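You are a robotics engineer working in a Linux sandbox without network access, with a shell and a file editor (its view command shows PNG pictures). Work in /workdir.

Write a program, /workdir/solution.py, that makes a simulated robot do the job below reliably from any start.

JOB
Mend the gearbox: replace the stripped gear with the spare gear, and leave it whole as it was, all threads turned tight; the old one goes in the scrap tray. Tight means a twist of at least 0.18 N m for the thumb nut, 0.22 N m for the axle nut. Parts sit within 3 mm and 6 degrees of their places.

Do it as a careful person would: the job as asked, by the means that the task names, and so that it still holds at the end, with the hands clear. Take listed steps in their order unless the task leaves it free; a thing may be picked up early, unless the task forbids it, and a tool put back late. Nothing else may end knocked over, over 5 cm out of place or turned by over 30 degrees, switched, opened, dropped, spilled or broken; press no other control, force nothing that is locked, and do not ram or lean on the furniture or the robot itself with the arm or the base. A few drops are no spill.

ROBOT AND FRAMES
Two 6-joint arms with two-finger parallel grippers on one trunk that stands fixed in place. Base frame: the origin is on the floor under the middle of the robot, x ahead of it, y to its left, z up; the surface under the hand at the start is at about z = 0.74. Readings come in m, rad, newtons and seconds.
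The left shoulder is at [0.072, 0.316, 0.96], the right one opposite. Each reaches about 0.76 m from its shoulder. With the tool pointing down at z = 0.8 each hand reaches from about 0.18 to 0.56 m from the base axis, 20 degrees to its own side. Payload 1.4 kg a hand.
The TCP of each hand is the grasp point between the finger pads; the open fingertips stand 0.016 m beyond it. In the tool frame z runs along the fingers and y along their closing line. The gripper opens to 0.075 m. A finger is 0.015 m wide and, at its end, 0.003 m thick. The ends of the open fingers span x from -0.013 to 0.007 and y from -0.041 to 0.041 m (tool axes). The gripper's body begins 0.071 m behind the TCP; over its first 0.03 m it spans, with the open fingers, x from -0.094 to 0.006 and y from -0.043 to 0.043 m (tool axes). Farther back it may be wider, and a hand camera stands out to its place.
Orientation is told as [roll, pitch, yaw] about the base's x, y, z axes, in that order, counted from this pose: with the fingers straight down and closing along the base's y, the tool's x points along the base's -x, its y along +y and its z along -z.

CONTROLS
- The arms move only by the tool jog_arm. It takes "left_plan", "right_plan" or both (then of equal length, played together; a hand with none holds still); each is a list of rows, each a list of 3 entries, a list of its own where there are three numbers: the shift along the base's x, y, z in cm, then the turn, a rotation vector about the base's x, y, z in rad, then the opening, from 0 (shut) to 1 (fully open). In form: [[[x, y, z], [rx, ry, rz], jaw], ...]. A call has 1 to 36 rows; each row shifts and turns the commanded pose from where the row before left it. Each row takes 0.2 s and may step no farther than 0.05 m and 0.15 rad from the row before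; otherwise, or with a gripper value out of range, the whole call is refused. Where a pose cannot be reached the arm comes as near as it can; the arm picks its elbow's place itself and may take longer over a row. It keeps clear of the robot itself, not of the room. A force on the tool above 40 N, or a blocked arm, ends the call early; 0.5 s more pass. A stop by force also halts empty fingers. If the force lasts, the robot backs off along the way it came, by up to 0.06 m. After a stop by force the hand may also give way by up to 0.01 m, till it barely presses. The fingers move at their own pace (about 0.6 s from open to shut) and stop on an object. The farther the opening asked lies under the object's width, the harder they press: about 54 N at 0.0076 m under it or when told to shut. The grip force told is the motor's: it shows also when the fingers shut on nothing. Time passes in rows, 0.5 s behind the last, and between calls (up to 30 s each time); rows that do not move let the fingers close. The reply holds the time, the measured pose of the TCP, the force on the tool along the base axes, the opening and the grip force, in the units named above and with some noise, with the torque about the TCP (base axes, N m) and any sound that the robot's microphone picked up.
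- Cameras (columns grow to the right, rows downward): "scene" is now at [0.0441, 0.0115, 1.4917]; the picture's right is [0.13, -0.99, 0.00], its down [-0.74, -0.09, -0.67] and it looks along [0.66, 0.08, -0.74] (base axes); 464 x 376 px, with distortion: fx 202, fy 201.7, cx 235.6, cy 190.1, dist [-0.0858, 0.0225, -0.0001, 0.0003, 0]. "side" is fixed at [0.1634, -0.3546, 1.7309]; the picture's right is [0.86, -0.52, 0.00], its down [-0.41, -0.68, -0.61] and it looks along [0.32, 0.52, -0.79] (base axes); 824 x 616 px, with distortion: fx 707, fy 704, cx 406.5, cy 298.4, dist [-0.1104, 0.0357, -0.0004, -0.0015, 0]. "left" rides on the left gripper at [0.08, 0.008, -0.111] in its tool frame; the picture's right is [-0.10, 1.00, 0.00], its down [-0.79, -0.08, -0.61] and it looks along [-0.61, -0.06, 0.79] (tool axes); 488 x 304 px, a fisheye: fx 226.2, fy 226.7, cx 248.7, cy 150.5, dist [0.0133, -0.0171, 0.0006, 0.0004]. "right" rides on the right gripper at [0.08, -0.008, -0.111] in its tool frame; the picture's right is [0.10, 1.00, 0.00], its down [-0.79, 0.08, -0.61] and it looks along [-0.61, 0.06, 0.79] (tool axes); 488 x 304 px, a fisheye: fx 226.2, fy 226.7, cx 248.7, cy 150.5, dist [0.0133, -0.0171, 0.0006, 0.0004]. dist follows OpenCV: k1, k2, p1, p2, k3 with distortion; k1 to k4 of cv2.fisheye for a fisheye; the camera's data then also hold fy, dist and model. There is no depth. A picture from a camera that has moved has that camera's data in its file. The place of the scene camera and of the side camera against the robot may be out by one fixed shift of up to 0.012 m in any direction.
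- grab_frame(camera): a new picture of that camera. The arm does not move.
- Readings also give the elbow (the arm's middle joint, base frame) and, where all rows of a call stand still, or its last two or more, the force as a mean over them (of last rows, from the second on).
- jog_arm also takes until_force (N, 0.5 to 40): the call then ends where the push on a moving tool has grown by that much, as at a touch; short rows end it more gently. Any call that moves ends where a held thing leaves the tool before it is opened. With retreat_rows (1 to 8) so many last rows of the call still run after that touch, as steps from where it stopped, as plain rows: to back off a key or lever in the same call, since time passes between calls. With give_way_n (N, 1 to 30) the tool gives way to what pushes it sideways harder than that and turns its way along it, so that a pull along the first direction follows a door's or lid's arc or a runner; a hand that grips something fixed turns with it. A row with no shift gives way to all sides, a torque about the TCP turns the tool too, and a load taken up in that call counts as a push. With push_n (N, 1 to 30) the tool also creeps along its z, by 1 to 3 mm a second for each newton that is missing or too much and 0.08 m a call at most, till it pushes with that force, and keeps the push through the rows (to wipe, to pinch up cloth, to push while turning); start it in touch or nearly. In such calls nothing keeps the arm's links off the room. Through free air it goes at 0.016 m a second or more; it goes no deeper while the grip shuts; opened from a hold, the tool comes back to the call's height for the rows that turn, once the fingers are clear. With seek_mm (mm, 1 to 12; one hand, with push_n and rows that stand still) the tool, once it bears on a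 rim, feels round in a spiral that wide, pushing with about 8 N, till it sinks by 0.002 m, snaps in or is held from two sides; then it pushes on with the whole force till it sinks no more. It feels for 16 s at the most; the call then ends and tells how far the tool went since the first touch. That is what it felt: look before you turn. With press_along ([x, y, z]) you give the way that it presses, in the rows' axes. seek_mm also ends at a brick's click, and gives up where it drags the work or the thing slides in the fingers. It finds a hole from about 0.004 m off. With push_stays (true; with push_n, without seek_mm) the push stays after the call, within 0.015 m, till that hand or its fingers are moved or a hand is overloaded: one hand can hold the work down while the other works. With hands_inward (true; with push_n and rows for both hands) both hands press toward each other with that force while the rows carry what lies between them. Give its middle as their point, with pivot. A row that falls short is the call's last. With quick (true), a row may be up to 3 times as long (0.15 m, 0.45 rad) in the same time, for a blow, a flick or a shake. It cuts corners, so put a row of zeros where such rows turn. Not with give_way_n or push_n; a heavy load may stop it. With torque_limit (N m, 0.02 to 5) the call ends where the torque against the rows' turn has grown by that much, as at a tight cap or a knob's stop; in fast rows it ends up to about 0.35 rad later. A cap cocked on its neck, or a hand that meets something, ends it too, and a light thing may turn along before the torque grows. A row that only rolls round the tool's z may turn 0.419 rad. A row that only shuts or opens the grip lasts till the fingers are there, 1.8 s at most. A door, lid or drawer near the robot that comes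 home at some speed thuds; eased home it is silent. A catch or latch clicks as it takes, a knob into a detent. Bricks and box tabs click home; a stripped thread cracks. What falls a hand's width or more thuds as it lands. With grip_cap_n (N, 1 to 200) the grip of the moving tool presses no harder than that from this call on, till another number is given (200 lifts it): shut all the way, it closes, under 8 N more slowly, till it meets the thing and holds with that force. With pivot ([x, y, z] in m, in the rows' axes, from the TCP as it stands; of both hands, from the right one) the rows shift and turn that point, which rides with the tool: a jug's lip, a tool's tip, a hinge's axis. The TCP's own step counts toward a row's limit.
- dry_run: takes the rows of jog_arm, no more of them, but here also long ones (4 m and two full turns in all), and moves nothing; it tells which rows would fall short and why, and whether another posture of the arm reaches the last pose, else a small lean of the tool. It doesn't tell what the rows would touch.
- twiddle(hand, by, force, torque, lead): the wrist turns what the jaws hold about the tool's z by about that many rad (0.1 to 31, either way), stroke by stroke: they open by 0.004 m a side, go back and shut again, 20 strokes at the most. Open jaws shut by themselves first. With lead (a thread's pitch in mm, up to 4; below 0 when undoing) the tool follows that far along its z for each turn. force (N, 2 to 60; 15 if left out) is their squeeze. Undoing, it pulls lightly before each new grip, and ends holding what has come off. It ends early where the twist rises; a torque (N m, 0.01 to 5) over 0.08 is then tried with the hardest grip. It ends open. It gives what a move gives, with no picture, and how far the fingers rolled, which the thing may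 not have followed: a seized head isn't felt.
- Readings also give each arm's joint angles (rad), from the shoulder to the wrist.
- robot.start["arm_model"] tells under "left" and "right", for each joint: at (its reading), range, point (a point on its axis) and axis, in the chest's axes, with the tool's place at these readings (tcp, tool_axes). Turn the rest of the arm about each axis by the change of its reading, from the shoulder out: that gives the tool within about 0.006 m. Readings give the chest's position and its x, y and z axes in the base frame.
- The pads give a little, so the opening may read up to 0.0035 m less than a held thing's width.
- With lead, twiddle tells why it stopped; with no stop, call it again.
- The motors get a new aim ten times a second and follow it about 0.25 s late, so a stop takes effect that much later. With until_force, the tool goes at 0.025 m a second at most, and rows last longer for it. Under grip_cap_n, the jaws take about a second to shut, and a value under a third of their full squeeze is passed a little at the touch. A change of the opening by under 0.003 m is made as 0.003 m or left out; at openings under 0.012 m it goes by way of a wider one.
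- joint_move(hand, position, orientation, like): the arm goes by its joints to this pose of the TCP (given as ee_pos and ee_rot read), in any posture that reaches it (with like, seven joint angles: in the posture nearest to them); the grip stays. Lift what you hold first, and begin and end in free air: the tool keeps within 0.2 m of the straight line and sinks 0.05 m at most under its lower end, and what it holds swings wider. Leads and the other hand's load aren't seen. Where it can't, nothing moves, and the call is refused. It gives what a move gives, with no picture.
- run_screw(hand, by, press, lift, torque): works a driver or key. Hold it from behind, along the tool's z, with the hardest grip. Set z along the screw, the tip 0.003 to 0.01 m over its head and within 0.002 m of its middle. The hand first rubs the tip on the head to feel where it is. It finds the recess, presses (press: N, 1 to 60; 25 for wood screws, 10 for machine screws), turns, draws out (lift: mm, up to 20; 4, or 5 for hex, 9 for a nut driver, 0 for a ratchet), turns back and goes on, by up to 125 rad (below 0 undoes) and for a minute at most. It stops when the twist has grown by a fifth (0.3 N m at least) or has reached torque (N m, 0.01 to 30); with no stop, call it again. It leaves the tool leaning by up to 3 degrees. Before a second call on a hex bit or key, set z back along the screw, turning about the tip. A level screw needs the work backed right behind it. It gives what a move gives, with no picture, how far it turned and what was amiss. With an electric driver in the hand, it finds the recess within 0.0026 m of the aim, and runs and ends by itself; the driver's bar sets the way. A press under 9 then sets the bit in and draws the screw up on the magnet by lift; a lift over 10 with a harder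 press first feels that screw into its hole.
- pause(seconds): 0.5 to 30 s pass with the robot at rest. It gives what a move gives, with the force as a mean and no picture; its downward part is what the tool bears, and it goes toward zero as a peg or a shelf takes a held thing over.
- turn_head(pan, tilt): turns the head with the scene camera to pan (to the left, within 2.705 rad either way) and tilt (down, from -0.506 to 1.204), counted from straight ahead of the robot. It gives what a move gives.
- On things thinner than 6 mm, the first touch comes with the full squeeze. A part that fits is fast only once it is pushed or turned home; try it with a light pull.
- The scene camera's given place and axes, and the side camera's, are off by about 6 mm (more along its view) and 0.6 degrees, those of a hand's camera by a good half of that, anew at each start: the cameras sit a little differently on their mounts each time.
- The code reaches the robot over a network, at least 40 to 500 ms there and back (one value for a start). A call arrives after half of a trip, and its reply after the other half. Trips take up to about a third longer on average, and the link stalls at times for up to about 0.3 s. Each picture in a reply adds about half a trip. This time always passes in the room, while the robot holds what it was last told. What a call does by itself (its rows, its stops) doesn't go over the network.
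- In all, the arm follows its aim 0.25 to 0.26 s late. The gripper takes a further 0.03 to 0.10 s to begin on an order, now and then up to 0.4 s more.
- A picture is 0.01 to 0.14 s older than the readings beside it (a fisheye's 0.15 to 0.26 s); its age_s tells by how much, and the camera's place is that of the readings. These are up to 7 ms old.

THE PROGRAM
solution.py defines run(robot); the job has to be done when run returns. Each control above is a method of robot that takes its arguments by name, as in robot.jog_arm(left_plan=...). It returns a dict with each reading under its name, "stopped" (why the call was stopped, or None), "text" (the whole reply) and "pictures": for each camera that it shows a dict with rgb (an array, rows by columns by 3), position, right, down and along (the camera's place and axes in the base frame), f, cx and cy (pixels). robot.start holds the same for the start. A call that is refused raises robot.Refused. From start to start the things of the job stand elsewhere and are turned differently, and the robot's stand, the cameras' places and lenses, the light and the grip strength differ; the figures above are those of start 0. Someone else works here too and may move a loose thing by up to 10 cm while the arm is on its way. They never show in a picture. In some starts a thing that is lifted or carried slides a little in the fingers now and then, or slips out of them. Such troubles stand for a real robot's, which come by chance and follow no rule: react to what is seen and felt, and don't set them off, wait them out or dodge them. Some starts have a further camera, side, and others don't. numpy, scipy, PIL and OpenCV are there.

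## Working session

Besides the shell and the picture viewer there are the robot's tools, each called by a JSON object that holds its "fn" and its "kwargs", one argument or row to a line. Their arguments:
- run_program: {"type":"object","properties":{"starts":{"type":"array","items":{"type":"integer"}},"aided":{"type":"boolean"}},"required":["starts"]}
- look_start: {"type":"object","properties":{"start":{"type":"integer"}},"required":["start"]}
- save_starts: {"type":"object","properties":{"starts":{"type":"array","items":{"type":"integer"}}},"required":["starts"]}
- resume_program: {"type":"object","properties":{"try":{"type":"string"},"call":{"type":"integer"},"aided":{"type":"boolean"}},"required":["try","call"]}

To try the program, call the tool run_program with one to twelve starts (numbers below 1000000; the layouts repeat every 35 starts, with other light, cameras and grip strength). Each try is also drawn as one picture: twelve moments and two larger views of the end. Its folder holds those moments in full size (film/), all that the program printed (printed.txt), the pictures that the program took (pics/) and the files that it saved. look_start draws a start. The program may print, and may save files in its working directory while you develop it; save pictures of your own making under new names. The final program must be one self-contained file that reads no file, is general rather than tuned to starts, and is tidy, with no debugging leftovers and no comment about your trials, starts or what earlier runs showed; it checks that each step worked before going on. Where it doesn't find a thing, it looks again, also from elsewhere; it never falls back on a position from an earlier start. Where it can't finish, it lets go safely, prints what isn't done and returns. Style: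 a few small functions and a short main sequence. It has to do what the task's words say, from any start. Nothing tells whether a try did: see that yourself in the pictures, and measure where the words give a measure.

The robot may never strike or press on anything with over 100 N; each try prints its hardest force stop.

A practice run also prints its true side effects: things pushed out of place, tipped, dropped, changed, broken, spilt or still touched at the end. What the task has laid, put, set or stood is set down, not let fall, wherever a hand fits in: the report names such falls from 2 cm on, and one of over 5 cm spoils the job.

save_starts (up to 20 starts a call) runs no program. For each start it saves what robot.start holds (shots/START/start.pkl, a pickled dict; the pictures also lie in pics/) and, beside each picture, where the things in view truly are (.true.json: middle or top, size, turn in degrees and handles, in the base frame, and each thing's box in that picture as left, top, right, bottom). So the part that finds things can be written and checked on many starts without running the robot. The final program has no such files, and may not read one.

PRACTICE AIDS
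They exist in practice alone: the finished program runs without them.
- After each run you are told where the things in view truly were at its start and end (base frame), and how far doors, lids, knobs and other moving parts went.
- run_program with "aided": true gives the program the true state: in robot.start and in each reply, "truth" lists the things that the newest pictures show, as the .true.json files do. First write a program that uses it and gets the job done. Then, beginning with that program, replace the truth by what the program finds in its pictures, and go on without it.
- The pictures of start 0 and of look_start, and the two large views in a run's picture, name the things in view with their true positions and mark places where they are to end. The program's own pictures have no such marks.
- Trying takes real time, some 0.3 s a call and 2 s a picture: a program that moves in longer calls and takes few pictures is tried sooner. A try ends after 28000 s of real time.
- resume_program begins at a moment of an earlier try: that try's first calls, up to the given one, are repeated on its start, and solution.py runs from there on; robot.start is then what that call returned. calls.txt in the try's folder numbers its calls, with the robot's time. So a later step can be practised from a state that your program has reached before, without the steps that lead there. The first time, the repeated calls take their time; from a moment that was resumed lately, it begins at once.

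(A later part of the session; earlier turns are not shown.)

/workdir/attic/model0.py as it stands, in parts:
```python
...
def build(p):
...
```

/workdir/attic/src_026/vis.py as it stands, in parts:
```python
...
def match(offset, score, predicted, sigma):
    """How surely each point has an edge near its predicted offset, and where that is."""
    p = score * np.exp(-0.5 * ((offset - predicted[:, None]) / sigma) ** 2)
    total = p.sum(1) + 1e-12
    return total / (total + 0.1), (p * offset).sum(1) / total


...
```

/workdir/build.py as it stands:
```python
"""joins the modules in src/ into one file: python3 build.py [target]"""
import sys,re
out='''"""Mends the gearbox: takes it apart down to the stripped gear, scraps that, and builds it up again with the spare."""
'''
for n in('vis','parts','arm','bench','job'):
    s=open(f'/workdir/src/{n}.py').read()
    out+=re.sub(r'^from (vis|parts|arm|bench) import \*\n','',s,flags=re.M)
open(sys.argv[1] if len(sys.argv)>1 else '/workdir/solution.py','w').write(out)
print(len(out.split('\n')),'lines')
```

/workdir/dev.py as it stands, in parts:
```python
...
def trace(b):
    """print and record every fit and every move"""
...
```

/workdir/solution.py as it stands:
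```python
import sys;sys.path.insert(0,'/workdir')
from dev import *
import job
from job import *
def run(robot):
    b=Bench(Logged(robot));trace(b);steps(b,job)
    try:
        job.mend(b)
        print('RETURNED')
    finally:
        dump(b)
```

{"fn": "run_program", "kwargs": {
  "starts": [35,39,44,60,73,96,103,84],
  "aided": true
}}

```text
start 35: the program ran to its end; ended at 2639 s after 1136 calls; force stops 0; side effects: none; picture: runs/028_start35/film.png
truly, at the start (base frame, m): spare gear middle [0.614, 0.213, 0.754], turned -5.0 degrees; output gear middle [0.507, 0.35, 0.827], turned -90.0 degrees; drive wheel middle [0.507, 0.35, 0.854], turned -90.0 degrees; bearing bridge middle [0.507, 0.317, 0.809], turned -90.0 degrees; spacer middle [0.507, 0.35, 0.877], turned -90.0 degrees; thumb nut middle [0.507, 0.398, 0.821], turned -90.0 degrees; thumb nut middle [0.507, 0.237, 0.821], turned -90.0 degrees; axle nut middle [0.507, 0.35, 0.891], turned -90.0 degrees; stripped gear middle [0.507, 0.307, 0.786], turned -90.0 degrees; scrap tray top [0.54, -0.203, 0.744], turned -88.0 degrees; scrap tray middle [0.54, -0.203, 0.754], turned -88.0 degrees
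truly, at the end (base frame, m): spare gear middle [0.507, 0.307, 0.786], turned -91.0 degrees; output gear middle [0.507, 0.35, 0.827], turned -89.0 degrees; drive wheel middle [0.507, 0.35, 0.854], turned -89.0 degrees; bearing bridge middle [0.507, 0.318, 0.809], turned -90.0 degrees; spacer middle [0.507, 0.35, 0.877], turned -76.0 degrees; thumb nut middle [0.507, 0.398, 0.821], turned -23.0 degrees; thumb nut middle [0.507, 0.237, 0.821], turned -79.0 degrees; axle nut middle [0.507, 0.35, 0.891], turned 150.0 degrees; stripped gear middle [0.534, -0.201, 0.758], turned 164.0 degrees; scrap tray top [0.54, -0.203, 0.744], turned -88.0 degrees; scrap tray middle [0.54, -0.203, 0.754], turned -88.0 degrees
stroke yaw -109 rise -1.1 h 1.6 nut [-0.7 -2.  17.1] F [1.8 0.  0.2] Mz 0.05 w 37.2  [(892.0, 134.0)]
1088 t2554  fit l err [  1.8  -3.1   1.5  13.4 -28.1 -23.9] box 0.69   
1089  stroke yaw -109 rise -0.8 h 1.4 nut [-0.7 -1.8 18. ] F [ 3.5 -0.6 -0.5] Mz 0.08 w 37.8  [(892.0, 69.0)]
1092 t2564  fit l err [  1.7  -2.7   1.5  15.6 -28.1 -24. ] box 0.67   
1093  stroke yaw -107 rise -0.9 h 1.2 nut [-0.5 -1.6 18.5] F [ 1.3 -0.5 -2.1] Mz -0.07 w 37.2 stopped in row 14 (left hand): the torque grew by the amount asked; th [(892.0, 8.0)]
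1096 t2573  fit l err [  1.8  -3.    1.5  14.  -28.5 -23.8] box 0.67   
>> tighten axle nut
1097 t2575  grip 0 w 36.3  tcp [  1.   -0.9 162.3] yaw -45 
<< tighten False 
1104 t2582  fit l err [  1.7  -2.9   1.4  13.1 -27.3 -24. ] box 0.67   
1105 t2584  nudge [ 0.6 -3.1]  tcp [  0.8  -0.8 160.5] yaw -45
1106  stroke yaw -109 rise -0.9 h 1.0 nut [-1.5 -1.9 16.7] F [1.9 0.6 0.3] Mz 0.09 w 37.5  [(892.0, -66.0)]
1109 t2593  fit l err [  1.8  -3.2   1.6  13.8 -28.3 -23.9] box 0.66   
1110  stroke yaw -109 rise -0.9 h 0.7 nut [-1.  -2.2 17.3] F [2.7 0.8 1. ] Mz 0.06 w 36.3  [(891.0, -130.0)]
1113 t2602  fit l err [  1.6  -3.1   1.4  12.9 -27.5 -24.2] box 0.67   
1114  stroke yaw -109 rise -0.5 h 0.5 nut [-1.9 -1.7 19. ] F [ 0.7 -0.7 -1.1] Mz 0.03 w 36.6  [(891.0, 165.0)]
1117 t2613  fit l err [  1.4  -3.2   1.4  14.2 -27.  -24. ] box 0.66   
1118  stroke yaw -57 rise -0.3 h 0.3 nut [ 2.5 -0.  18.7] F [-4.   2.  -1.5] Mz -0.44 w 37.5 stopped in row 7 (left hand): the torque grew by the amount asked; the [(891.0, 153.0)]
1121 t2619  fit l err [  2.1  -3.1   1.7  13.5 -28.9 -24.2] box 0.69   
>> tighten axle nut
1122 t2620  grip 0 w 36.3  tcp [  0.3   0.1 161.1] yaw -45 
<< tighten True 
1127 t2626  grip 58 w 58.3  tcp [  1.4  -1.5 161.2] yaw -49 
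1128 t2628  move l  tcp [  1.8  -1.2 185.3] yaw -49 miss [ 0.4  0.3 -3.9] F [ 5.2 -0.6  1.1] w 58.3 
>> height_on_pin axle nut
1129 t2628  fit l err [  1.6  -1.6   0.8  14.3 -24.7 -19.1] box 0.66   
<< height_on_pin 0.0004610000925215907 
checkpoint put_on axle nut 1129
   real time 03:59:51 ('axle nut', array([507. , 349.6, 882. ]), [(array([507., 350., 891.]), 150.0, 0)])
>> free_hands
1132 t2632  move r  tcp [-207.9 -649.8  210.6] yaw -0 miss [-0.9 -0.3 -3.4] F [-3.1  0.3 -1.1] w 48.4 
1134 t2635  move l  tcp [  2.2   0.5 191.8] yaw -48 miss [ 0.1  0.4 -5. ] F [ 2.4 -0.3 -0.8] w 58.3 
1135 t2638  move l  tcp [-207.1  -49.9  212.5] yaw -0 miss [-0.2 -0.4  2.5] F [1.  0.6 2.1] w 58.3 
RETURNED

start 39: the program ran to its end; ended at 4021 s after 1703 calls; force stops 1, the hardest at 40 N; side effects: none; picture: runs/028_start39/film.png
truly, at the start (base frame, m): spare gear middle [0.633, 0.081, 0.754], turned -140.0 degrees; output gear middle [0.507, 0.25, 0.827], turned -90.0 degrees; drive wheel middle [0.507, 0.25, 0.854], turned -90.0 degrees; bearing bridge middle [0.507, 0.217, 0.809], turned -90.0 degrees; spacer middle [0.507, 0.25, 0.877], turned -90.0 degrees; thumb nut middle [0.507, 0.298, 0.821], turned -90.0 degrees; thumb nut middle [0.507, 0.137, 0.821], turned -90.0 degrees; axle nut middle [0.507, 0.25, 0.891], turned -90.0 degrees; stripped gear middle [0.507, 0.207, 0.786], turned -90.0 degrees; scrap tray top [0.625, -0.177, 0.744], turned -107.0 degrees; scrap tray middle [0.625, -0.177, 0.754], turned -107.0 degrees
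truly, at the end (base frame, m): spare gear middle [0.507, 0.207, 0.786], turned -160.0 degrees; output gear middle [0.507, 0.25, 0.827], turned -62.0 degrees; drive wheel middle [0.507, 0.25, 0.854], turned -61.0 degrees; bearing bridge middle [0.507, 0.218, 0.809], turned -90.0 degrees; spacer middle [0.507, 0.25, 0.877], turned -61.0 degrees; thumb nut middle [0.507, 0.298, 0.821], turned -34.0 degrees; thumb nut middle [0.507, 0.137, 0.821], turned -69.0 degrees; axle nut middle [0.507, 0.25, 0.891], turned -57.0 degrees; stripped gear middle [0.626, -0.178, 0.758], turned -77.0 degrees; scrap tray top [0.625, -0.177, 0.744], turned -107.0 degrees; scrap tray middle [0.625, -0.177, 0.754], turned -107.0 degrees
660 t3931  fit l err [  1.    6.2   3.9 -10.6 -43.8  50.5] box 0.69   
1661  stroke yaw 51 rise 1.7 h 1.3 nut [ 1.1 -1.  19.5] F [-5.6  1.   0.4] Mz 0.06 w 37.5 stops so far: 1, the hardest at 40 N [(892.0, -173.0)]
1664 t3942  fit l err [  0.8   5.6   3.9 -11.4 -43.3  49.3] box 0.7   
1665  stroke yaw 51 rise 1.4 h 1.1 nut [ 0.8 -1.3 19.6] F [-5.1  0.5  1.3] Mz 0.09 w 37.5 stops so far: 1, the hardest at 40 N [(892.0, 128.0)]
1668 t3953  fit l err [  1.1   6.2   3.8 -10.5 -42.6  51.4] box 0.69   
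1669  stroke yaw 52 rise 2.7 h 0.9 nut [ 2.9 -1.4 20.7] F [-2.   0.2  0.7] Mz -0.07 w 36.3 stops so far: 1, the hardest at 40 N | stopped in row 14 (left hand):  [(891.0, 69.0)]
1672 t3964  fit l err [  1.    5.9   3.7 -11.3 -40.4  53.8] box 0.7   
>> tighten axle nut
1673 t3966  grip 0 w 37.5  tcp [  0.8  -1.1 162.3] yaw 111 stops so far: 1, the hardest at 40 N
<< tighten False 
1680 t3974  fit l err [  1.    6.    3.8 -11.3 -41.5  51.7] box 0.68   
1681  stroke yaw 51 rise 1.5 h 0.7 nut [ 1.  -0.9 19.2] F [-3.3  1.3 -0.2] Mz 0.04 w 36.3 stops so far: 1, the hardest at 40 N [(891.0, -1.0)]
1684 t3984  fit l err [  0.9   5.6   3.9 -10.5 -41.9  50.9] box 0.67   
1685  stroke yaw 57 rise 1.4 h 0.5 nut [ 0.6 -1.4 20. ] F [ 3.7 -0.5  2.4] Mz -0.29 w 37.5 stops so far: 1, the hardest at 40 N | stopped in row 13 (left hand):  [(891.0, -55.0)]
1688 t3994  fit l err [  1.1   5.6   3.8 -11.2 -43.2  50.4] box 0.69   
>> tighten axle nut
1689 t3996  grip 0 w 36.6  tcp [  0.6   0.3 161.1] yaw 110 stops so far: 1, the hardest at 40 N
<< tighten True 
1694 t4003  grip 58 w 58.3  tcp [  0.6   1.  161. ] yaw 106 stops so far: 1, the hardest at 40 N
1695 t4005  move l  tcp [ -0.6   1.2 184.4] yaw 106 miss [-1.2  0.2 -4.6] F [-3.5  0.5 -2.5] w 58.3 stops so far: 1, the hardest at 40 N
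>> height_on_pin axle nut
1696 t4005  fit l err [  2.    4.5   4.3 -11.9 -47.   51.4] box 0.72   
<< height_on_pin 0.00023242702319214992 
checkpoint put_on axle nut 1696
   real time 04:18:09 ('axle nut', array([507.3, 252. , 882. ]), [(array([507., 250., 891.]), -57.0, 0)])
>> free_hands
1699 t4011  move r  tcp [-208.9 -551.7  210.3] yaw -0 miss [-1.6  0.2 -2.2] F [-3.  -0.2 -1. ] w 48.4 stops so far: 1, the hardest at 40 N
1701 t4014  move l  tcp [  1.2  -0.1 196.8] yaw 106 miss [0.1 0.  0. ] F [-2.3 -0.2 -2. ] w 58.3 stops so far: 1, the hardest at 40 N
1702 t4020  move l  tcp [-204.    47.1  211.5] yaw -0 miss [ 3.3 -0.9  1.5] F [2.4 0.  0.3] w 58.3 stops so far: 1, the hardest at 40 N
RETURNED

start 44: the program ran to its end; ended at 1055 s after 464 calls; force stops 8, the hardest at 50 N; side effects: none; picture: runs/028_start44/film.png
truly, at the start (base frame, m): spare gear middle [0.685, 0.093, 0.754], turned 82.0 degrees; output gear middle [0.507, 0.15, 0.827], turned -90.0 degrees; drive wheel middle [0.507, 0.15, 0.854], turned -90.0 degrees; bearing bridge middle [0.507, 0.117, 0.809], turned -90.0 degrees; spacer middle [0.507, 0.15, 0.877], turned -90.0 degrees; thumb nut middle [0.507, 0.198, 0.821], turned -90.0 degrees; thumb nut middle [0.507, 0.037, 0.821], turned -90.0 degrees; axle nut middle [0.507, 0.15, 0.891], turned -90.0 degrees; stripped gear middle [0.507, 0.107, 0.786], turned -90.0 degrees; scrap tray top [0.491, -0.151, 0.744], turned -175.0 degrees; scrap tray middle [0.491, -0.151, 0.754], turned -175.0 degrees
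truly, at the end (base frame, m): spare gear middle [0.685, 0.093, 0.754], turned 82.0 degrees; output gear middle [0.507, 0.15, 0.827], turned -90.0 degrees; drive wheel middle [0.32, 0.284, 0.758], turned -5.0 degrees; bearing bridge middle [0.507, 0.118, 0.809], turned -90.0 degrees; spacer middle [0.419, 0.243, 0.744], turned -125.0 degrees; thumb nut middle [0.507, 0.198, 0.821], turned -90.0 degrees; thumb nut middle [0.507, 0.037, 0.824], turned 107.0 degrees; axle nut middle [0.379, 0.181, 0.749], turned -132.0 degrees; stripped gear middle [0.507, 0.107, 0.786], turned -90.0 degrees; scrap tray top [0.491, -0.151, 0.744], turned -175.0 degrees; scrap tray middle [0.491, -0.151, 0.754], turned -175.0 degrees
e_span (np.float64(0.962404000587045), np.float64(1.4860027761853438)) 
442 t1011  move l  tcp [   4.4 -115.9  128.7] yaw 55 miss [ 4.  -3.1  1.3] F [-3.7  1.5 -0.3] w 41.0 stops so far: 6, the hardest at 50 N
443 t1013  move l  tcp [   4.5 -115.3  124.3] yaw 50 miss [ 4.1 -2.5  3.2] F [-0.9  0.3  0.2] w 41.0 stops so far: 6, the hardest at 50 N
445 t1014  fit l err [ -4.   -1.7  -3.4  19.8  15.4 -34.9] box 0.75   
446 t1018  move l  tcp [   7.1 -116.1  102.7] yaw 55 miss [ 6.6 -3.4  6.5] F [-1.3  1.   1.3] w 41.0 stops so far: 6, the hardest at 50 N
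447 t1020  move l  tcp [  -1.3 -111.7   90.7] yaw 55 miss [-1.8  1.  -5.5] F [-1.7  0.7  0.7] w 41.0 stops so far: 6, the hardest at 50 N
448 t1022  move l  tcp [   4.1 -113.9   96.2] yaw 55 miss [ 3.6 -1.2  0. ] F [ 0.4 -0.3 -1.6] w 41.0 stops so far: 6, the hardest at 50 N
449  stroke yaw 84 rise -0.9 h 2.3 nut [ 2.5 -2.5 19. ] F [ 2.6 -0.1  1.3] Mz -0.08 w 25.1 stops so far: 6, the hardest at 50 N [(824.0, 113.0)]
452 t1029  fit l err [ -2.1  -0.1  -1.8  15.6  11.1 -34.9] box 0.78   
453 t1032  move l  tcp [   4.7 -115.    98.7] yaw 56 miss [ 4.3 -2.2  2.4] F [-2.2  0.8  0.7] w 41.1 stops so far: 6, the hardest at 50 N
454 t1034  move l  tcp [   6.4 -116.1   98.7] yaw 55 miss [ 6.  -3.3  2.4] F [-0.8 -0.2  0.6] w 41.1 stops so far: 6, the hardest at 50 N
455  stroke yaw 49 rise 0.1 h 2.4 nut [ 1.2  3.6 22.3] F [ 2.1 -1.7 -1.8] Mz 0.07 w 28.7 stops so far: 7, the hardest at 50 N | stopped in row 1 (left hand): t [(824.0, 107.0)]
Trouble: the hand was stopped at the near thumb nut: stopped in row 5 (left hand): the force on the tool passed its limit at 40 N (the readings are from after the stop); the commanded pose is now the measured one.
>> free_hands
460 t1043  move r  tcp [-207.6 -445.8  211.4] yaw 0 miss [-1.3  1.5  1.4] F [ 0.1 -0.6 -1.6] w 75.0 stops so far: 8, the hardest at 50 N
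462 t1047  move l  tcp [   1.5 -114.   130.2] yaw 48 miss [ 2.5 -1.8  2.7] F [ 3.4 -1.5  0.2] w 41.3 stops so far: 8, the hardest at 50 N
463 t1053  move l  tcp [-199.4  153.6  211.7] yaw -0 miss [7.  0.9 1.7] F [ 3.3 -1.   0.8] w 41.3 stops so far: 8, the hardest at 50 N
Not done: g the near thumb nut
Not done: g the far thumb nut
Not done: g the bridge
Not done: g the output gear
Not done: g the stripped gear
Not done: g the spare gear
Not done: g the output gear
Not done: g the bridge
Not done: g the far thumb nut
Not done: g the near thumb nut
Not done: g the wheel
Not done: g the spacer
Not done: g the axle nut
RETURNED

start 60: the program ran to its end; ended at 2568 s after 936 calls; force stops 0; side effects: none; picture: runs/028_start60/film.png
truly, at the start (base frame, m): spare gear middle [0.546, 0.277, 0.754], turned -91.0 degrees; output gear middle [0.457, 0.35, 0.827], turned -90.0 degrees; drive wheel middle [0.457, 0.35, 0.854], turned -90.0 degrees; bearing bridge middle [0.457, 0.317, 0.809], turned -90.0 degrees; spacer middle [0.457, 0.35, 0.877], turned -90.0 degrees; thumb nut middle [0.457, 0.237, 0.821], turned -90.0 degrees; axle nut middle [0.457, 0.35, 0.891], turned -90.0 degrees; stripped gear middle [0.457, 0.307, 0.786], turned -90.0 degrees; scrap tray top [0.483, -0.12, 0.744], turned -109.0 degrees; scrap tray middle [0.483, -0.12, 0.754], turned -109.0 degrees
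truly, at the end (base frame, m): spare gear middle [0.457, 0.307, 0.786], turned -54.0 degrees; output gear middle [0.457, 0.35, 0.827], turned -88.0 degrees; drive wheel middle [0.458, 0.35, 0.854], turned -88.0 degrees; bearing bridge middle [0.457, 0.318, 0.809], turned -90.0 degrees; spacer middle [0.457, 0.351, 0.877], turned -61.0 degrees; thumb nut middle [0.457, 0.237, 0.821], turned -96.0 degrees; axle nut middle [0.457, 0.35, 0.891], turned -57.0 degrees; stripped gear middle [0.484, -0.121, 0.758], turned -147.0 degrees; scrap tray top [0.483, -0.12, 0.744], turned -109.0 degrees; scrap tray middle [0.483, -0.12, 0.754], turned -109.0 degrees
.6 nut [-1.3 -3.9 18.6] F [ 3.7 -0.5  1.1] Mz 0.07 w 37.6  [(895.0, -99.0)]
880 t2415  fit l err [  0.4   0.4  -1.8 -22.2  43.9  68.2] box 0.76   
882  stroke yaw -105 rise 1.1 h 3.8 nut [-0.1 -3.6 20.7] F [ 5.7 -0.5  1.9] Mz 0.06 w 37.8  [(894.0, 39.0)]
886 t2437  fit l err [  0.5   0.3  -1.9 -23.2  42.9  67.8] box 0.76   
888  stroke yaw -104 rise 0.9 h 3.0 nut [-2.6 -3.9 20. ] F [4.1 0.6 0.1] Mz 0.06 w 37.8  [(893.0, 179.0)]
892 t2460  fit l err [  0.5   0.   -2.  -22.5  42.6  66.6] box 0.76   
894  stroke yaw -105 rise 0.8 h 2.3 nut [-0.9 -3.9 19.8] F [ 4.  -0.2  0.3] Mz 0.10 w 37.6  [(892.0, -40.0)]
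898 t2482  fit l err [  0.2  -0.2  -1.9 -21.7  42.7  67. ] box 0.75   
899  stroke yaw 101 rise -1.5 h 1.5 nut [-0.8 -1.6 17.2] F [-1.4  1.1  2. ] Mz -0.08 w 37.3 stopped in row 7 (left hand): the torque grew by the amount asked; the [(892.0, -53.0)]
902 t2489  fit l err [  0.5  -1.6  -1.8 -21.1  43.3  65. ] box 0.75   
903 t2492  nudge [ 0.7 -2.1]  tcp [ -0.2  -0.9 162.6] yaw 115
>> tighten axle nut
904 t2493  grip 0 w 36.9  tcp [ -0.8  -1.5 162.6] yaw 115 
<< tighten False 
911 t2502  fit l err [  0.4   0.9  -1.7 -22.7  43.4  71.3] box 0.74   
912 t2505  nudge [-0.1 -2.2]  tcp [ -0.4   0.6 163.2] yaw 116
914  stroke yaw -104 rise 1.2 h 1.5 nut [-1.1 -3.8 20.8] F [ 5.3 -0.7  1.3] Mz 0.10 w 38.0  [(891.0, 77.0)]
918 t2527  fit l err [  0.3  -0.3  -1.9 -21.2  41.7  65.1] box 0.75   
919  stroke yaw -18 rise -2.2 h 0.7 nut [-1.1 -1.3 15.6] F [-0.3  0.4  0.2] Mz -0.06 w 37.8 stopped in row 25 (left hand): the torque grew by the amount asked; th [(891.0, -56.0)]
922 t2543  fit l err [  0.5   0.4  -2.  -22.7  42.9  69.7] box 0.73   
>> tighten axle nut
923 t2545  grip 0 w 37.3  tcp [ -1.1   1.  162.4] yaw 116 
<< tighten True 
927 t2550  grip 58 w 58.2  tcp [ -1.6   1.2 161.5] yaw 114 
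928 t2553  move l  tcp [ -3.2   0.3 187.9] yaw 114 miss [-1.6 -0.9 -1.6] F [ 0.2  0.1 -1.2] w 58.2 
>> height_on_pin axle nut
929 t2553  fit l err [  1.9   0.2  -1.4 -19.8  38.8  68.6] box 0.74   
<< height_on_pin 0.0002972667414865571 
checkpoint put_on axle nut 929
   real time 03:57:39 ('axle nut', array([457.2, 348.3, 882. ]), [(array([457., 350., 891.]), -57.0, 0)])
>> free_hands
932 t2558  move r  tcp [-156.1 -646.8  213.1] yaw -0 miss [1.1 1.6 2.4] F [1.8 0.  1.2] w 75.0 
934 t2561  move l  tcp [ -2.    0.3 196. ] yaw 114 miss [-1.4 -0.5 -0.8] F [-2.2 -0.1 -1.3] w 58.2 
935 t2567  move l  tcp [-153.1  -46.8  211.5] yaw 0 miss [4.1 1.7 1.5] F [2.  1.3 0.4] w 58.2 
RETURNED

start 73: the program ran to its end; ended at 2814 s after 1097 calls; force stops 0; side effects: none; picture: runs/028_start73/film.png
truly, at the start (base frame, m): spare gear middle [0.459, 0.18, 0.754], turned -82.0 degrees; output gear middle [0.457, 0.4, 0.827], turned -90.0 degrees; drive wheel middle [0.457, 0.4, 0.854], turned -90.0 degrees; bearing bridge middle [0.457, 0.367, 0.809], turned -90.0 degrees; spacer middle [0.457, 0.4, 0.877], turned -90.0 degrees; thumb nut middle [0.457, 0.287, 0.821], turned -90.0 degrees; axle nut middle [0.457, 0.4, 0.891], turned -90.0 degrees; stripped gear middle [0.457, 0.357, 0.786], turned -90.0 degrees; scrap tray top [0.589, -0.101, 0.744], turned -124.0 degrees; scrap tray middle [0.589, -0.101, 0.754], turned -124.0 degrees
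truly, at the end (base frame, m): spare gear middle [0.457, 0.357, 0.786], turned -91.0 degrees; output gear middle [0.457, 0.4, 0.827], turned -88.0 degrees; drive wheel middle [0.457, 0.4, 0.854], turned -88.0 degrees; bearing bridge middle [0.457, 0.367, 0.809], turned -89.0 degrees; spacer middle [0.457, 0.401, 0.877], turned -105.0 degrees; thumb nut middle [0.457, 0.287, 0.821], turned -86.0 degrees; axle nut middle [0.457, 0.4, 0.891], turned -125.0 degrees; stripped gear middle [0.597, -0.105, 0.758], turned -48.0 degrees; scrap tray top [0.589, -0.101, 0.744], turned -124.0 degrees; scrap tray middle [0.589, -0.101, 0.754], turned -124.0 degrees
  fit l err [ -4.8  -2.5  -2.6  62.2  -1.2 -63.9] box 0.73   
>> tighten axle nut
1039 t2706  grip 0 w 37.6  tcp [  0.1   0.1 162.6] yaw 115 
<< tighten False 
1046 t2714  fit l err [ -5.1  -1.6  -2.4  65.7  -2.5 -63.6] box 0.71   
1047  stroke yaw -65 rise -7.3 h 2.1 nut [-4.2  7.1 13.4] F [-0.5  0.1  1.5] Mz -0.06 w 36.1 stopped in row 31 (left hand): the torque grew by the amount asked; th [(892.0, -155.0)]
1050 t2734  fit l err [ -5.1  -2.8  -2.4  65.   -5.4 -70. ] box 0.73   
>> tighten axle nut
1051 t2735  grip 0 w 36.3  tcp [  0.3  -1.3 161.7] yaw 114 
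<< tighten False 
1058 t2742  fit l err [ -4.9  -1.9  -2.5  65.5   0.7 -59.6] box 0.74   
1059  stroke yaw 97 rise -0.9 h 1.4 nut [-1.8 -0.7 18. ] F [-2.8  1.5  2.2] Mz -0.04 w 37.6 stopped in row 8 (left hand): the torque grew by the amount asked; the [(892.0, 175.0)]
1062 t2748  fit l err [ -5.2  -3.7  -2.4  69.6   0.8 -67.2] box 0.73   
1063 t2750  nudge [ 0.1 -2.2]  tcp [ -0.9  -0.8 164.8] yaw 114
>> tighten axle nut
1064 t2752  grip 0 w 37.0  tcp [ -1.3  -1.  164.8] yaw 114 
<< tighten False 
1071 t2759  fit l err [ -5.   -2.6  -2.2  64.4  -5.1 -66.9] box 0.72   
1072 t2761  nudge [-1.6 -1.7]  tcp [ -1.   -0.1 162.6] yaw 115
1074  stroke yaw -104 rise -6.0 h 1.4 nut [ 0.7  6.2 13.1] F [-0.7  0.   0.5] Mz 0.08 w 36.9  [(891.0, -54.0)]
1078 t2780  fit l err [ -5.   -2.2  -2.4  64.   -4.9 -67.4] box 0.72   
1079  stroke yaw 40 rise -2.1 h 0.6 nut [-4.9 -0.2 15.3] F [1.4 0.6 0.2] Mz -0.15 w 36.3 stopped in row 15 (left hand): the torque grew by the amount asked; th [(891.0, -123.0)]
1082 t2792  fit l err [ -5.1  -2.5  -2.4  65.3  -1.5 -64.7] box 0.72   
>> tighten axle nut
1083 t2793  grip 0 w 36.7  tcp [  0.3  -1.  160.2] yaw 115 
<< tighten True 
1088 t2799  grip 58 w 58.1  tcp [ -0.1  -1.8 159.8] yaw 110 
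1089 t2801  move l  tcp [ -1.   -2.  186.1] yaw 110 miss [-0.9 -0.2 -1.7] F [ 0.3 -0.5 -1.9] w 58.1 
>> height_on_pin axle nut
1090 t2801  fit l err [ -4.1  -2.5  -2.9  65.8  -2.4 -63.7] box 0.72   
<< height_on_pin 0.0004478150380842205 
checkpoint put_on axle nut 1090
   real time 04:02:07 ('axle nut', array([457.9, 399.4, 882. ]), [(array([457., 400., 891.]), -125.0, 0)])
>> free_hands
1093 t2805  move r  tcp [-158.6 -700.   210.1] yaw -0 miss [-0.6 -0.8 -2.5] F [-2.9  0.4 -0.9] w 48.5 
1095 t2807  move l  tcp [ -0.3  -2.3 197.1] yaw 110 miss [-0.7 -0.3  0.4] F [-0.5  0.5 -2.1] w 58.1 
1096 t2813  move l  tcp [-154.5  -99.3  211.3] yaw -0 miss [ 3.4 -0.1  1.3] F [2.2 0.2 0. ] w 58.1 
RETURNED

start 96: the program ran to its end; ended at 1150 s after 492 calls; force stops 0; side effects: none; picture: runs/028_start96/film.png
truly, at the start (base frame, m): spare gear middle [0.617, 0.124, 0.754], turned 61.0 degrees; output gear middle [0.507, 0.25, 0.827], turned -90.0 degrees; drive wheel middle [0.507, 0.25, 0.854], turned -90.0 degrees; bearing bridge middle [0.507, 0.217, 0.809], turned -90.0 degrees; spacer middle [0.507, 0.25, 0.877], turned -90.0 degrees; thumb nut middle [0.507, 0.298, 0.821], turned -90.0 degrees; thumb nut middle [0.507, 0.137, 0.821], turned -90.0 degrees; axle nut middle [0.507, 0.25, 0.891], turned -90.0 degrees; stripped gear middle [0.507, 0.207, 0.786], turned -90.0 degrees; scrap tray top [0.722, -0.186, 0.744], turned -76.0 degrees; scrap tray middle [0.722, -0.186, 0.754], turned -76.0 degrees; leaflet middle [0.828, 0.192, 0.873], turned -99.0 degrees
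truly, at the end (base frame, m): spare gear middle [0.617, 0.124, 0.754], turned 61.0 degrees; output gear middle [0.298, 0.245, 0.779], turned 180.0 degrees; drive wheel middle [0.379, 0.362, 0.758], turned 11.0 degrees; bearing bridge middle [0.341, 0.087, 0.745], turned -38.0 degrees; spacer middle [0.4, 0.19, 0.744], turned 104.0 degrees; thumb nut middle [0.478, 0.384, 0.747], turned -110.0 degrees; thumb nut middle [0.339, 0.165, 0.747], turned -42.0 degrees; axle nut middle [0.379, 0.249, 0.749], turned 75.0 degrees; stripped gear middle [0.464, 0.033, 0.754], turned -51.0 degrees; scrap tray top [0.722, -0.186, 0.744], turned -76.0 degrees; scrap tray middle [0.722, -0.186, 0.754], turned -76.0 degrees; leaflet middle [0.828, 0.192, 0.873], turned -99.0 degrees
,  33., 754.]), -51.0, 0)]
433 t1100  fit r err [-1.2  2.9  0.   1.5 -3.  10.4] box None stripped gear 23/0.08  (array([507.2, 132.2]), -4) [(array([464.,  33., 754.]), -51.0, 0)]
<< sight False 
435 t1105  move l  tcp [-200.2  -99.9  217.5] yaw 0 miss [-0.2  0.1 -2.5] F [-1.7  1.5 -0.8] w 48.3 
437 t1106  fit l err [  0.3   5.6  -0.8  15.6  53.6 -21.2] box 0.63   
439 t1110  move l  tcp [  25.9 -212.8  225.8] yaw 45 miss [ 25.9 -12.8   5.8] F [-3.9  1.7 -1.9] w 48.3 
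441 t1111  fit l err [ -6.7   2.4 -10.8  13.1  67.8 -20.6] box 0.68   
Trouble: the stripped gear was not found.
>> free_hands
>> scrap stripped gear
452 t1120  move r  tcp [ -50.2 -218.6   62.5] yaw 36 miss [  0.4  -0.9 -42.5] F [ 0.  -0.1  0. ] w 47.9 
Trouble: the right arm was stopped: out of reach.
>> free_hands
>> scrap stripped gear
456 t1124  move r  tcp [ -50.1 -218.5   62.6] yaw 36 miss [  0.1   0.1 -42.4] F [-0.6  1.2  0.3] w 47.9 
Trouble: the right arm was stopped: out of reach.
>> free_hands
>> scrap stripped gear
460 t1127  move r  tcp [ -50.6 -218.7   66.8] yaw 36 miss [ -0.5  -0.2 -38.2] F [ 0.5 -0.1 -0.9] w 47.9 
Trouble: the right arm was stopped: out of reach.
>> free_hands
>> scrap stripped gear
464 t1131  move r  tcp [ -51.  -219.    66.3] yaw 36 miss [ -0.4  -0.3 -38.7] F [-0.8  0.1  1.1] w 47.9 
Trouble: the right arm was stopped: out of reach.
>> free_hands
468 t1134  move r  tcp [ -50.9 -219.1   66.3] yaw 36 miss [  0.1   0.  -38.7] F [-0.1  0.5 -0.2] w 47.9 
Trouble: the right arm was stopped: out of reach.
>> free_hands
>> free_hands
474 t1139  move r  tcp [ -50.8 -219.2   66.3] yaw 36 miss [  0.1   0.  -38.7] F [ 0.7 -0.5  0.2] w 47.9 
Trouble: the right arm was stopped: out of reach.
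>> free_hands
>> free_hands
478 t1143  move r  tcp [ -50.6 -219.2   66.2] yaw 36 miss [  0.1   0.  -38.8] F [-0.6  0.1  0.9] w 47.9 
Trouble: the right arm was stopped: out of reach.
>> free_hands
>> free_hands
482 t1147  move r  tcp [ -50.6 -219.2   66.2] yaw 36 miss [  0.    0.  -38.8] F [0.4 0.8 0.7] w 47.9 
Trouble: the right arm was stopped: out of reach.
>> free_hands
>> free_hands
486 t1150  move r  tcp [ -50.6 -219.3   66.2] yaw 36 miss [  0.    0.  -38.8] F [-0.3  1.1  0.6] w 47.9 
Trouble: the right arm was stopped: out of reach.
Not done: g the stripped gear
Not done: g the spare gear
Not done: g the output gear
Not done: g the bridge
Not done: g the far thumb nut
Not done: g the near thumb nut
Not done: g the wheel
Not done: g the spacer
Not done: g the axle nut
RETURNED

start 103: the program ran to its end; ended at 420 s after 290 calls; force stops 0; side effects: none; picture: runs/028_start103/film.png
truly, at the start (base frame, m): spare gear middle [0.544, 0.337, 0.754], turned 65.0 degrees; output gear middle [0.457, 0.3, 0.827], turned -90.0 degrees; drive wheel middle [0.457, 0.3, 0.854], turned -90.0 degrees; bearing bridge middle [0.457, 0.267, 0.809], turned -90.0 degrees; spacer middle [0.457, 0.3, 0.877], turned -90.0 degrees; thumb nut middle [0.457, 0.348, 0.821], turned -90.0 degrees; thumb nut middle [0.457, 0.187, 0.821], turned -90.0 degrees; axle nut middle [0.457, 0.3, 0.891], turned -90.0 degrees; stripped gear middle [0.457, 0.257, 0.786], turned -90.0 degrees; scrap tray top [0.668, -0.217, 0.744], turned -87.0 degrees; scrap tray middle [0.668, -0.217, 0.754], turned -87.0 degrees; leaflet middle [0.779, 0.17, 0.873], turned -99.0 degrees
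truly, at the end (base frame, m): spare gear middle [0.544, 0.337, 0.754], turned 65.0 degrees; output gear middle [0.457, 0.3, 0.827], turned -90.0 degrees; drive wheel middle [0.457, 0.3, 0.854], turned -90.0 degrees; bearing bridge middle [0.457, 0.267, 0.809], turned -90.0 degrees; spacer middle [0.457, 0.3, 0.877], turned -90.0 degrees; thumb nut middle [0.457, 0.187, 0.821], turned -90.0 degrees; axle nut middle [0.457, 0.3, 0.891], turned -90.0 degrees; stripped gear middle [0.457, 0.257, 0.786], turned -90.0 degrees; scrap tray top [0.668, -0.217, 0.744], turned -87.0 degrees; scrap tray middle [0.668, -0.217, 0.754], turned -87.0 degrees
8 199.7] yaw -0 miss [ 1.8 -0.8 -0.3] F [0.9 1.5 1.3] w 75.0 
246 t359  fit l err [  0.2   6.8   0.5  17.9   6.4 -15.3] box 0.72   
246 t359  fit l err [  0.2   6.8   0.5  17.9   6.4 -15.3] box 0.72   
247 t363  move l  tcp [-41.5  51.  197.5] yaw -0 miss [-1.5  1.  -2.5] F [-3.4 -1.6 -1.6] w 75.0 
249 t364  fit l err [  6.5   2.4   0.6  14.7   8.1 -13.9] box 0.71   
249 t364  fit l err [  6.5   2.4   0.6  14.6   8.2 -14. ] box 0.71   
250 t368  move l  tcp [-42.3 -49.2 198.9] yaw 0 miss [-2.3  0.8 -1.1] F [-3.7  0.6 -1.5] w 75.0 
252 t369  fit l err [ 0.   1.3  0.6 18.1  7.5 36.2] box 0.71   
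252 t369  fit l err [ 0.   1.3  0.6 18.1  7.5 36.2] box 0.71   
253 t373  move l  tcp [ -42.2 -161.   198.4] yaw 0 miss [-2.2 -1.  -1.6] F [-3.5  2.5 -1.8] w 75.0 
255 t374  fit l err [-1.5  2.8  0.8 21.1  8.1 31.7] box 0.69   
255 t374  fit l err [-1.6  2.8  0.8 21.   8.  31.7] box 0.69   
256 t380  move l  tcp [-199.6  101.2  232.1] yaw -0 miss [-2.4  1.2  2.1] F [1.2 0.1 0.7] w 75.0 
259 t384  move l  tcp [-21.9   0.5 216.8] yaw 0 miss [-1.9  0.5 -3.2] F [-4.5  1.  -1.3] w 75.0 
261 t385  fit l err [-0.3 -0.7  1.  17.2 10.2 39.9] box 0.69   
263 t389  move l  tcp [-119.7 -149.7  222.1] yaw -29 miss [0.3 0.3 2.1] F [ 3.1 -0.2  0.3] w 75.0 
265 t390  fit l err [-0.4  2.4  0.5 21.3 13.1 40. ] box 0.72   
267 t395  move l  tcp [-151.1   47.6  217. ] yaw 46 miss [-1.1 -2.4 -3. ] F [-1.8  0.4 -1.4] w 75.0 
269 t396  fit l err [ 0.5 -1.7  0.9 13.1 11.8 37. ] box 0.65   
271 t400  move l  tcp [-199.  -101.5  220. ] yaw 0 miss [ 1.  -1.5 -0. ] F [-1.5  1.  -0.6] w 75.0 
273 t401  fit l err [ 0.9  3.1  2.  19.  15.7 43.6] box 0.71   
275 t405  move l  tcp [  -0.8 -200.6  220.4] yaw 46 miss [-0.8 -0.6  0.4] F [-4.1  2.8 -1.9] w 75.0 
277 t406  fit l err [ 1.4  2.9  0.7 21.8 14.4 37.6] box 0.68   
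Trouble: the spare gear was not found.
>> free_hands
287 t415  move r  tcp [-155.7 -598.6  212.3] yaw -0 miss [1.4 0.  2.3] F [ 2.3 -0.2  1.6] w 75.0 
289 t419  move l  tcp [-155.9    4.1  213.1] yaw -0 miss [1.3 2.7 3.1] F [ 1.9 -1.1  0.7] w 75.0 
Not done: g
Not done: g the axle nut
Not done: g the spacer
Not done: g the wheel
Not done: g the near thumb nut
Not done: g the far thumb nut
Not done: g the bridge
Not done: g the output gear
Not done: g the stripped gear
Not done: g the spare gear
Not done: g the output gear
Not done: g the bridge
Not done: g the far thumb nut
Not done: g the near thumb nut
Not done: g the wheel
Not done: g the spacer
Not done: g the axle nut
RETURNED

start 84: the program ran to its end; ended at 2966 s after 1130 calls; force stops 0; side effects: none; picture: runs/028_start84/film.png
truly, at the start (base frame, m): spare gear middle [0.555, 0.181, 0.754], turned -102.0 degrees; output gear middle [0.457, 0.3, 0.827], turned -90.0 degrees; drive wheel middle [0.457, 0.3, 0.854], turned -90.0 degrees; bearing bridge middle [0.457, 0.267, 0.809], turned -90.0 degrees; spacer middle [0.457, 0.3, 0.877], turned -90.0 degrees; thumb nut middle [0.457, 0.348, 0.821], turned -90.0 degrees; thumb nut middle [0.457, 0.187, 0.821], turned -90.0 degrees; axle nut middle [0.457, 0.3, 0.891], turned -90.0 degrees; stripped gear middle [0.457, 0.257, 0.786], turned -90.0 degrees; scrap tray top [0.567, -0.194, 0.744], turned -58.0 degrees; scrap tray middle [0.567, -0.194, 0.754], turned -58.0 degrees; leaflet middle [0.743, 0.24, 0.873], turned -79.0 degrees
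truly, at the end (base frame, m): spare gear middle [0.457, 0.257, 0.786], turned -53.0 degrees; output gear middle [0.457, 0.3, 0.827], turned -90.0 degrees; drive wheel middle [0.457, 0.299, 0.854], turned -90.0 degrees; bearing bridge middle [0.457, 0.267, 0.809], turned -90.0 degrees; spacer middle [0.457, 0.3, 0.877], turned -47.0 degrees; thumb nut middle [0.457, 0.187, 0.821], turned -121.0 degrees; axle nut middle [0.457, 0.3, 0.891], turned 96.0 degrees; stripped gear middle [0.569, -0.193, 0.758], turned -58.0 degrees; scrap tray top [0.567, -0.194, 0.744], turned -58.0 degrees; scrap tray middle [0.567, -0.194, 0.754], turned -58.0 degrees
0 t2837  fit l err [-1.2  3.8 -2.  71.   0.1 -3. ] box 0.72   
1072  stroke yaw -114 rise -6.5 h 2.9 nut [-5.3  2.3 13.2] F [ 3.1  0.2 -0.6] Mz 0.07 w 37.2  [(893.0, -68.0)]
1076 t2858  fit l err [-1.1  3.7 -2.3 72.3  5.3  0.5] box 0.73   
1078  stroke yaw -114 rise -7.0 h 2.1 nut [-3.1  1.4 10.9] F [3.3 1.6 0.2] Mz 0.08 w 37.5  [(892.0, 63.0)]
1082 t2881  fit l err [-1.1  3.8 -2.3 70.   3.9  1.3] box 0.73   
1083  stroke yaw 102 rise -0.6 h 1.3 nut [ 2.1  0.7 18.9] F [-1.8  0.2  2.4] Mz -0.02 w 36.3 stopped in row 6 (left hand): the torque grew by the amount asked; the [(892.0, 50.0)]
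1086 t2886  fit l err [-1.2  3.7 -2.  71.8  2.8  0.4] box 0.74   
>> tighten axle nut
1087 t2889  grip 0 w 37.5  tcp [  0.8  -1.  164.6] yaw 115 
<< tighten False 
1094 t2896  fit l err [-1.1  3.3 -1.8 69.   3.5  0.7] box 0.74   
1096  stroke yaw -115 rise -5.9 h 1.3 nut [-4.3  1.7 13.6] F [3.9 0.4 0.2] Mz 0.08 w 37.5  [(891.0, 171.0)]
1100 t2918  fit l err [-1.2  3.7 -2.3 71.4  4.8  0.2] box 0.73   
1101  stroke yaw 67 rise -0.8 h 0.5 nut [ 2.  -1.7 16.1] F [-2.2  1.2 -0.3] Mz -0.06 w 36.3 stopped in row 11 (left hand): the torque grew by the amount asked; th [(891.0, 124.0)]
1104 t2928  fit l err [-1.2  3.8 -2.3 72.4  4.9  1.1] box 0.74   
>> tighten axle nut
1105 t2930  grip 0 w 37.2  tcp [  0.5   0.  161.6] yaw 115 
<< tighten False 
1112 t2937  fit l err [-1.1  3.6 -1.9 70.4  3.7  1. ] box 0.74   
1113  stroke yaw 99 rise -0.1 h 0.3 nut [-0.5  0.2 20.5] F [1.8 0.9 2. ] Mz -0.45 w 37.5 stopped in row 7 (left hand): the torque grew by the amount asked; the [(891.0, 98.0)]
1116 t2943  fit l err [-1.1  3.4 -2.  69.1  4.5  0.7] box 0.73   
>> tighten axle nut
1117 t2945  grip 0 w 36.3  tcp [  0.5  -0.3 160.6] yaw 115 
<< tighten True 
1121 t2950  grip 58 w 58.3  tcp [  0.2   1.1 160.2] yaw 112 
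1122 t2952  move l  tcp [  0.    1.2 187.5] yaw 112 miss [-0.2  0.1 -0.7] F [ 0.4  0.  -2.2] w 58.3 
>> height_on_pin axle nut
1123 t2952  fit l err [ 0.1  2.4 -2.2 65.8  1.8 -0.5] box 0.74   
<< height_on_pin 0.0008531531966063932 
checkpoint put_on axle nut 1123
   real time 04:03:55 ('axle nut', array([456.7, 299.6, 882. ]), [(array([457., 300., 891.]), 96.0, 0)])
>> free_hands
1126 t2956  move r  tcp [-157.5 -600.1  208.7] yaw 0 miss [-0.8 -0.3 -3. ] F [-2.9  0.6 -2.2] w 48.4 
1128 t2959  move l  tcp [  2.   -0.  194.8] yaw 112 miss [-0.1 -0.3 -2. ] F [-2.9 -0.5 -1.1] w 58.3 
1129 t2965  move l  tcp [-151.     0.4  211.4] yaw -0 miss [5.7 0.2 1.4] F [3.4 0.1 0.9] w 58.3 
RETURNED
```

```bash
cd /workdir
cat > summ.py <<'E'
"""summ.py run -> troubles, pecks and durations of each start"""
import sys,glob,re,os
for d in sorted(glob.glob(f'/workdir/runs/{sys.argv[1]}*')):
    f=d+'/trace.txt' if os.path.exists(d+'/trace.txt') else d+'/printed.txt'
    n=t=t0=0;out=[];pecks=None;ft=0
    for l in open(f):
        m=re.match(r'(\d+) t(\d+)',l)
        if m: n,t=int(m[1]),int(m[2])
        if l.startswith('>> lower_onto'): pecks=-1
        elif pecks is not None and ' fit l' in l and ' off ' in l: pecks+=1
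        if l.startswith('<< tighten False'): ft+=1
        if l.startswith('Trouble'): out.append(f'\n    !! {n} {l.strip()[9:130]}\n   ')
        if l.startswith('checkpoint'):
            w=l.split();out.append('%s:%ds%s%s'%(''.join(x[:3] for x in w[2:-1]) or 'survey',t-t0,'' if pecks is None else '/p%d'%pecks,'/f%d'%ft if ft else ''));t0=t;pecks=None;ft=0
    print(os.path.basename(d),*out)
E
python3 summ.py 028; grep -h colour runs/028*/printed.txt
```

```text
028_start103 
    !! 49 the spare gear was not found.
    
    !! 106 the spare gear was not found.
    
    !! 163 the spare gear was not found.
    
    !! 220 the spare gear was not found.
    
    !! 277 the spare gear was not found.
   
028_start35 survey:50s axlnut:366s spa:35s whe:39s neathunut:219s farthunut:318s bri:43s outgea:41s strgea:94s spagea:117s/p4 outgea:75s/p2 bri:78s/p3 farthunut:366s/p1/f1 neathunut:279s/p1/f2 whe:52s/p1 spa:48s/p1 axlnut:408s/p1/f2
028_start39 survey:56s axlnut:403s spa:39s whe:46s neathunut:438s farthunut:346s bri:46s outgea:43s strgea:88s spagea:102s/p1 
    !! 787 the output gear does not go on.
    outgea:332s/p2 bri:73s/p1 farthunut:373s/p1 
    !! 1127 the hand was stopped at the near thumb nut: stopped in row 5 (left hand): the force on the tool passed its limit at 40 N 
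    neathunut:1041s/p3 whe:62s/p1 spa:48s/p1 axlnut:469s/p1/f3
028_start44 survey:60s axlnut:425s spa:39s whe:43s 
    !! 279 the left arm was stopped: stopped in row 3 (left hand): the force on the tool passed its limit at 40 N (the readings are 
    
    !! 330 the left arm was stopped: stopped in row 4 (left hand): the force on the tool passed its limit at 40 N (the readings are 
    
    !! 415 the left arm was stopped: stopped in row 3 (left hand): the force on the tool passed its limit at 40 N (the readings are 
    
    !! 435 the left arm was stopped: stopped in row 5 (left hand): the force on the tool passed its limit at 40 N (the readings are 
    
    !! 454 the hand was stopped at the near thumb nut: stopped in row 5 (left hand): the force on the tool passed its limit at 40 N 
   
028_start60 survey:56s axlnut:246s spa:40s whe:46s neathunut:240s 
    !! 208 the far thumb nut is not on its stud.
    farthunut:390s bri:45s outgea:48s strgea:95s spagea:73s/p1 outgea:95s/p3 bri:75s/p2 farthunut:384s/p1 neathunut:275s/p1 whe:64s/p1 spa:62s/p2 axlnut:319s/p1/f2
028_start73 survey:50s axlnut:227s spa:38s whe:34s neathunut:221s farthunut:328s bri:35s outgea:46s strgea:79s spagea:68s/p1 outgea:92s/p3 bri:78s/p3 farthunut:341s/p2 
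    !! 766 the near thumb nut is not on its seat.
    neathunut:748s/p2/f3 whe:56s/p1 spa:45s/p1 axlnut:315s/p1/f5
028_start84 survey:52s axlnut:235s spa:35s whe:39s neathunut:224s farthunut:331s bri:39s outgea:40s strgea:119s spagea:79s/p2 outgea:90s/p3 bri:83s/p3 farthunut:408s/p1/f1 
    !! 817 the near thumb nut is not on its seat.
    neathunut:784s/p2/f4 whe:56s/p1 spa:48s/p1 axlnut:290s/p1/f2
028_start96 survey:48s axlnut:230s spa:42s whe:37s neathunut:237s farthunut:329s bri:39s outgea:42s 
    !! 441 the stripped gear was not found.
    
    !! 452 the right arm was stopped: out of reach.
    
    !! 456 the right arm was stopped: out of reach.
    
    !! 460 the right arm was stopped: out of reach.
    
    !! 464 the right arm was stopped: out of reach.
    
    !! 468 the right arm was stopped: out of reach.
    
    !! 474 the right arm was stopped: out of reach.
    
    !! 478 the right arm was stopped: out of reach.
    
    !! 482 the right arm was stopped: out of reach.
    
    !! 486 the right arm was stopped: out of reach.
   
   colour 106 1.0
   colour 106 1.0
   colour 106 0.94
   colour 106 0.93
   colour 106 1.0
```

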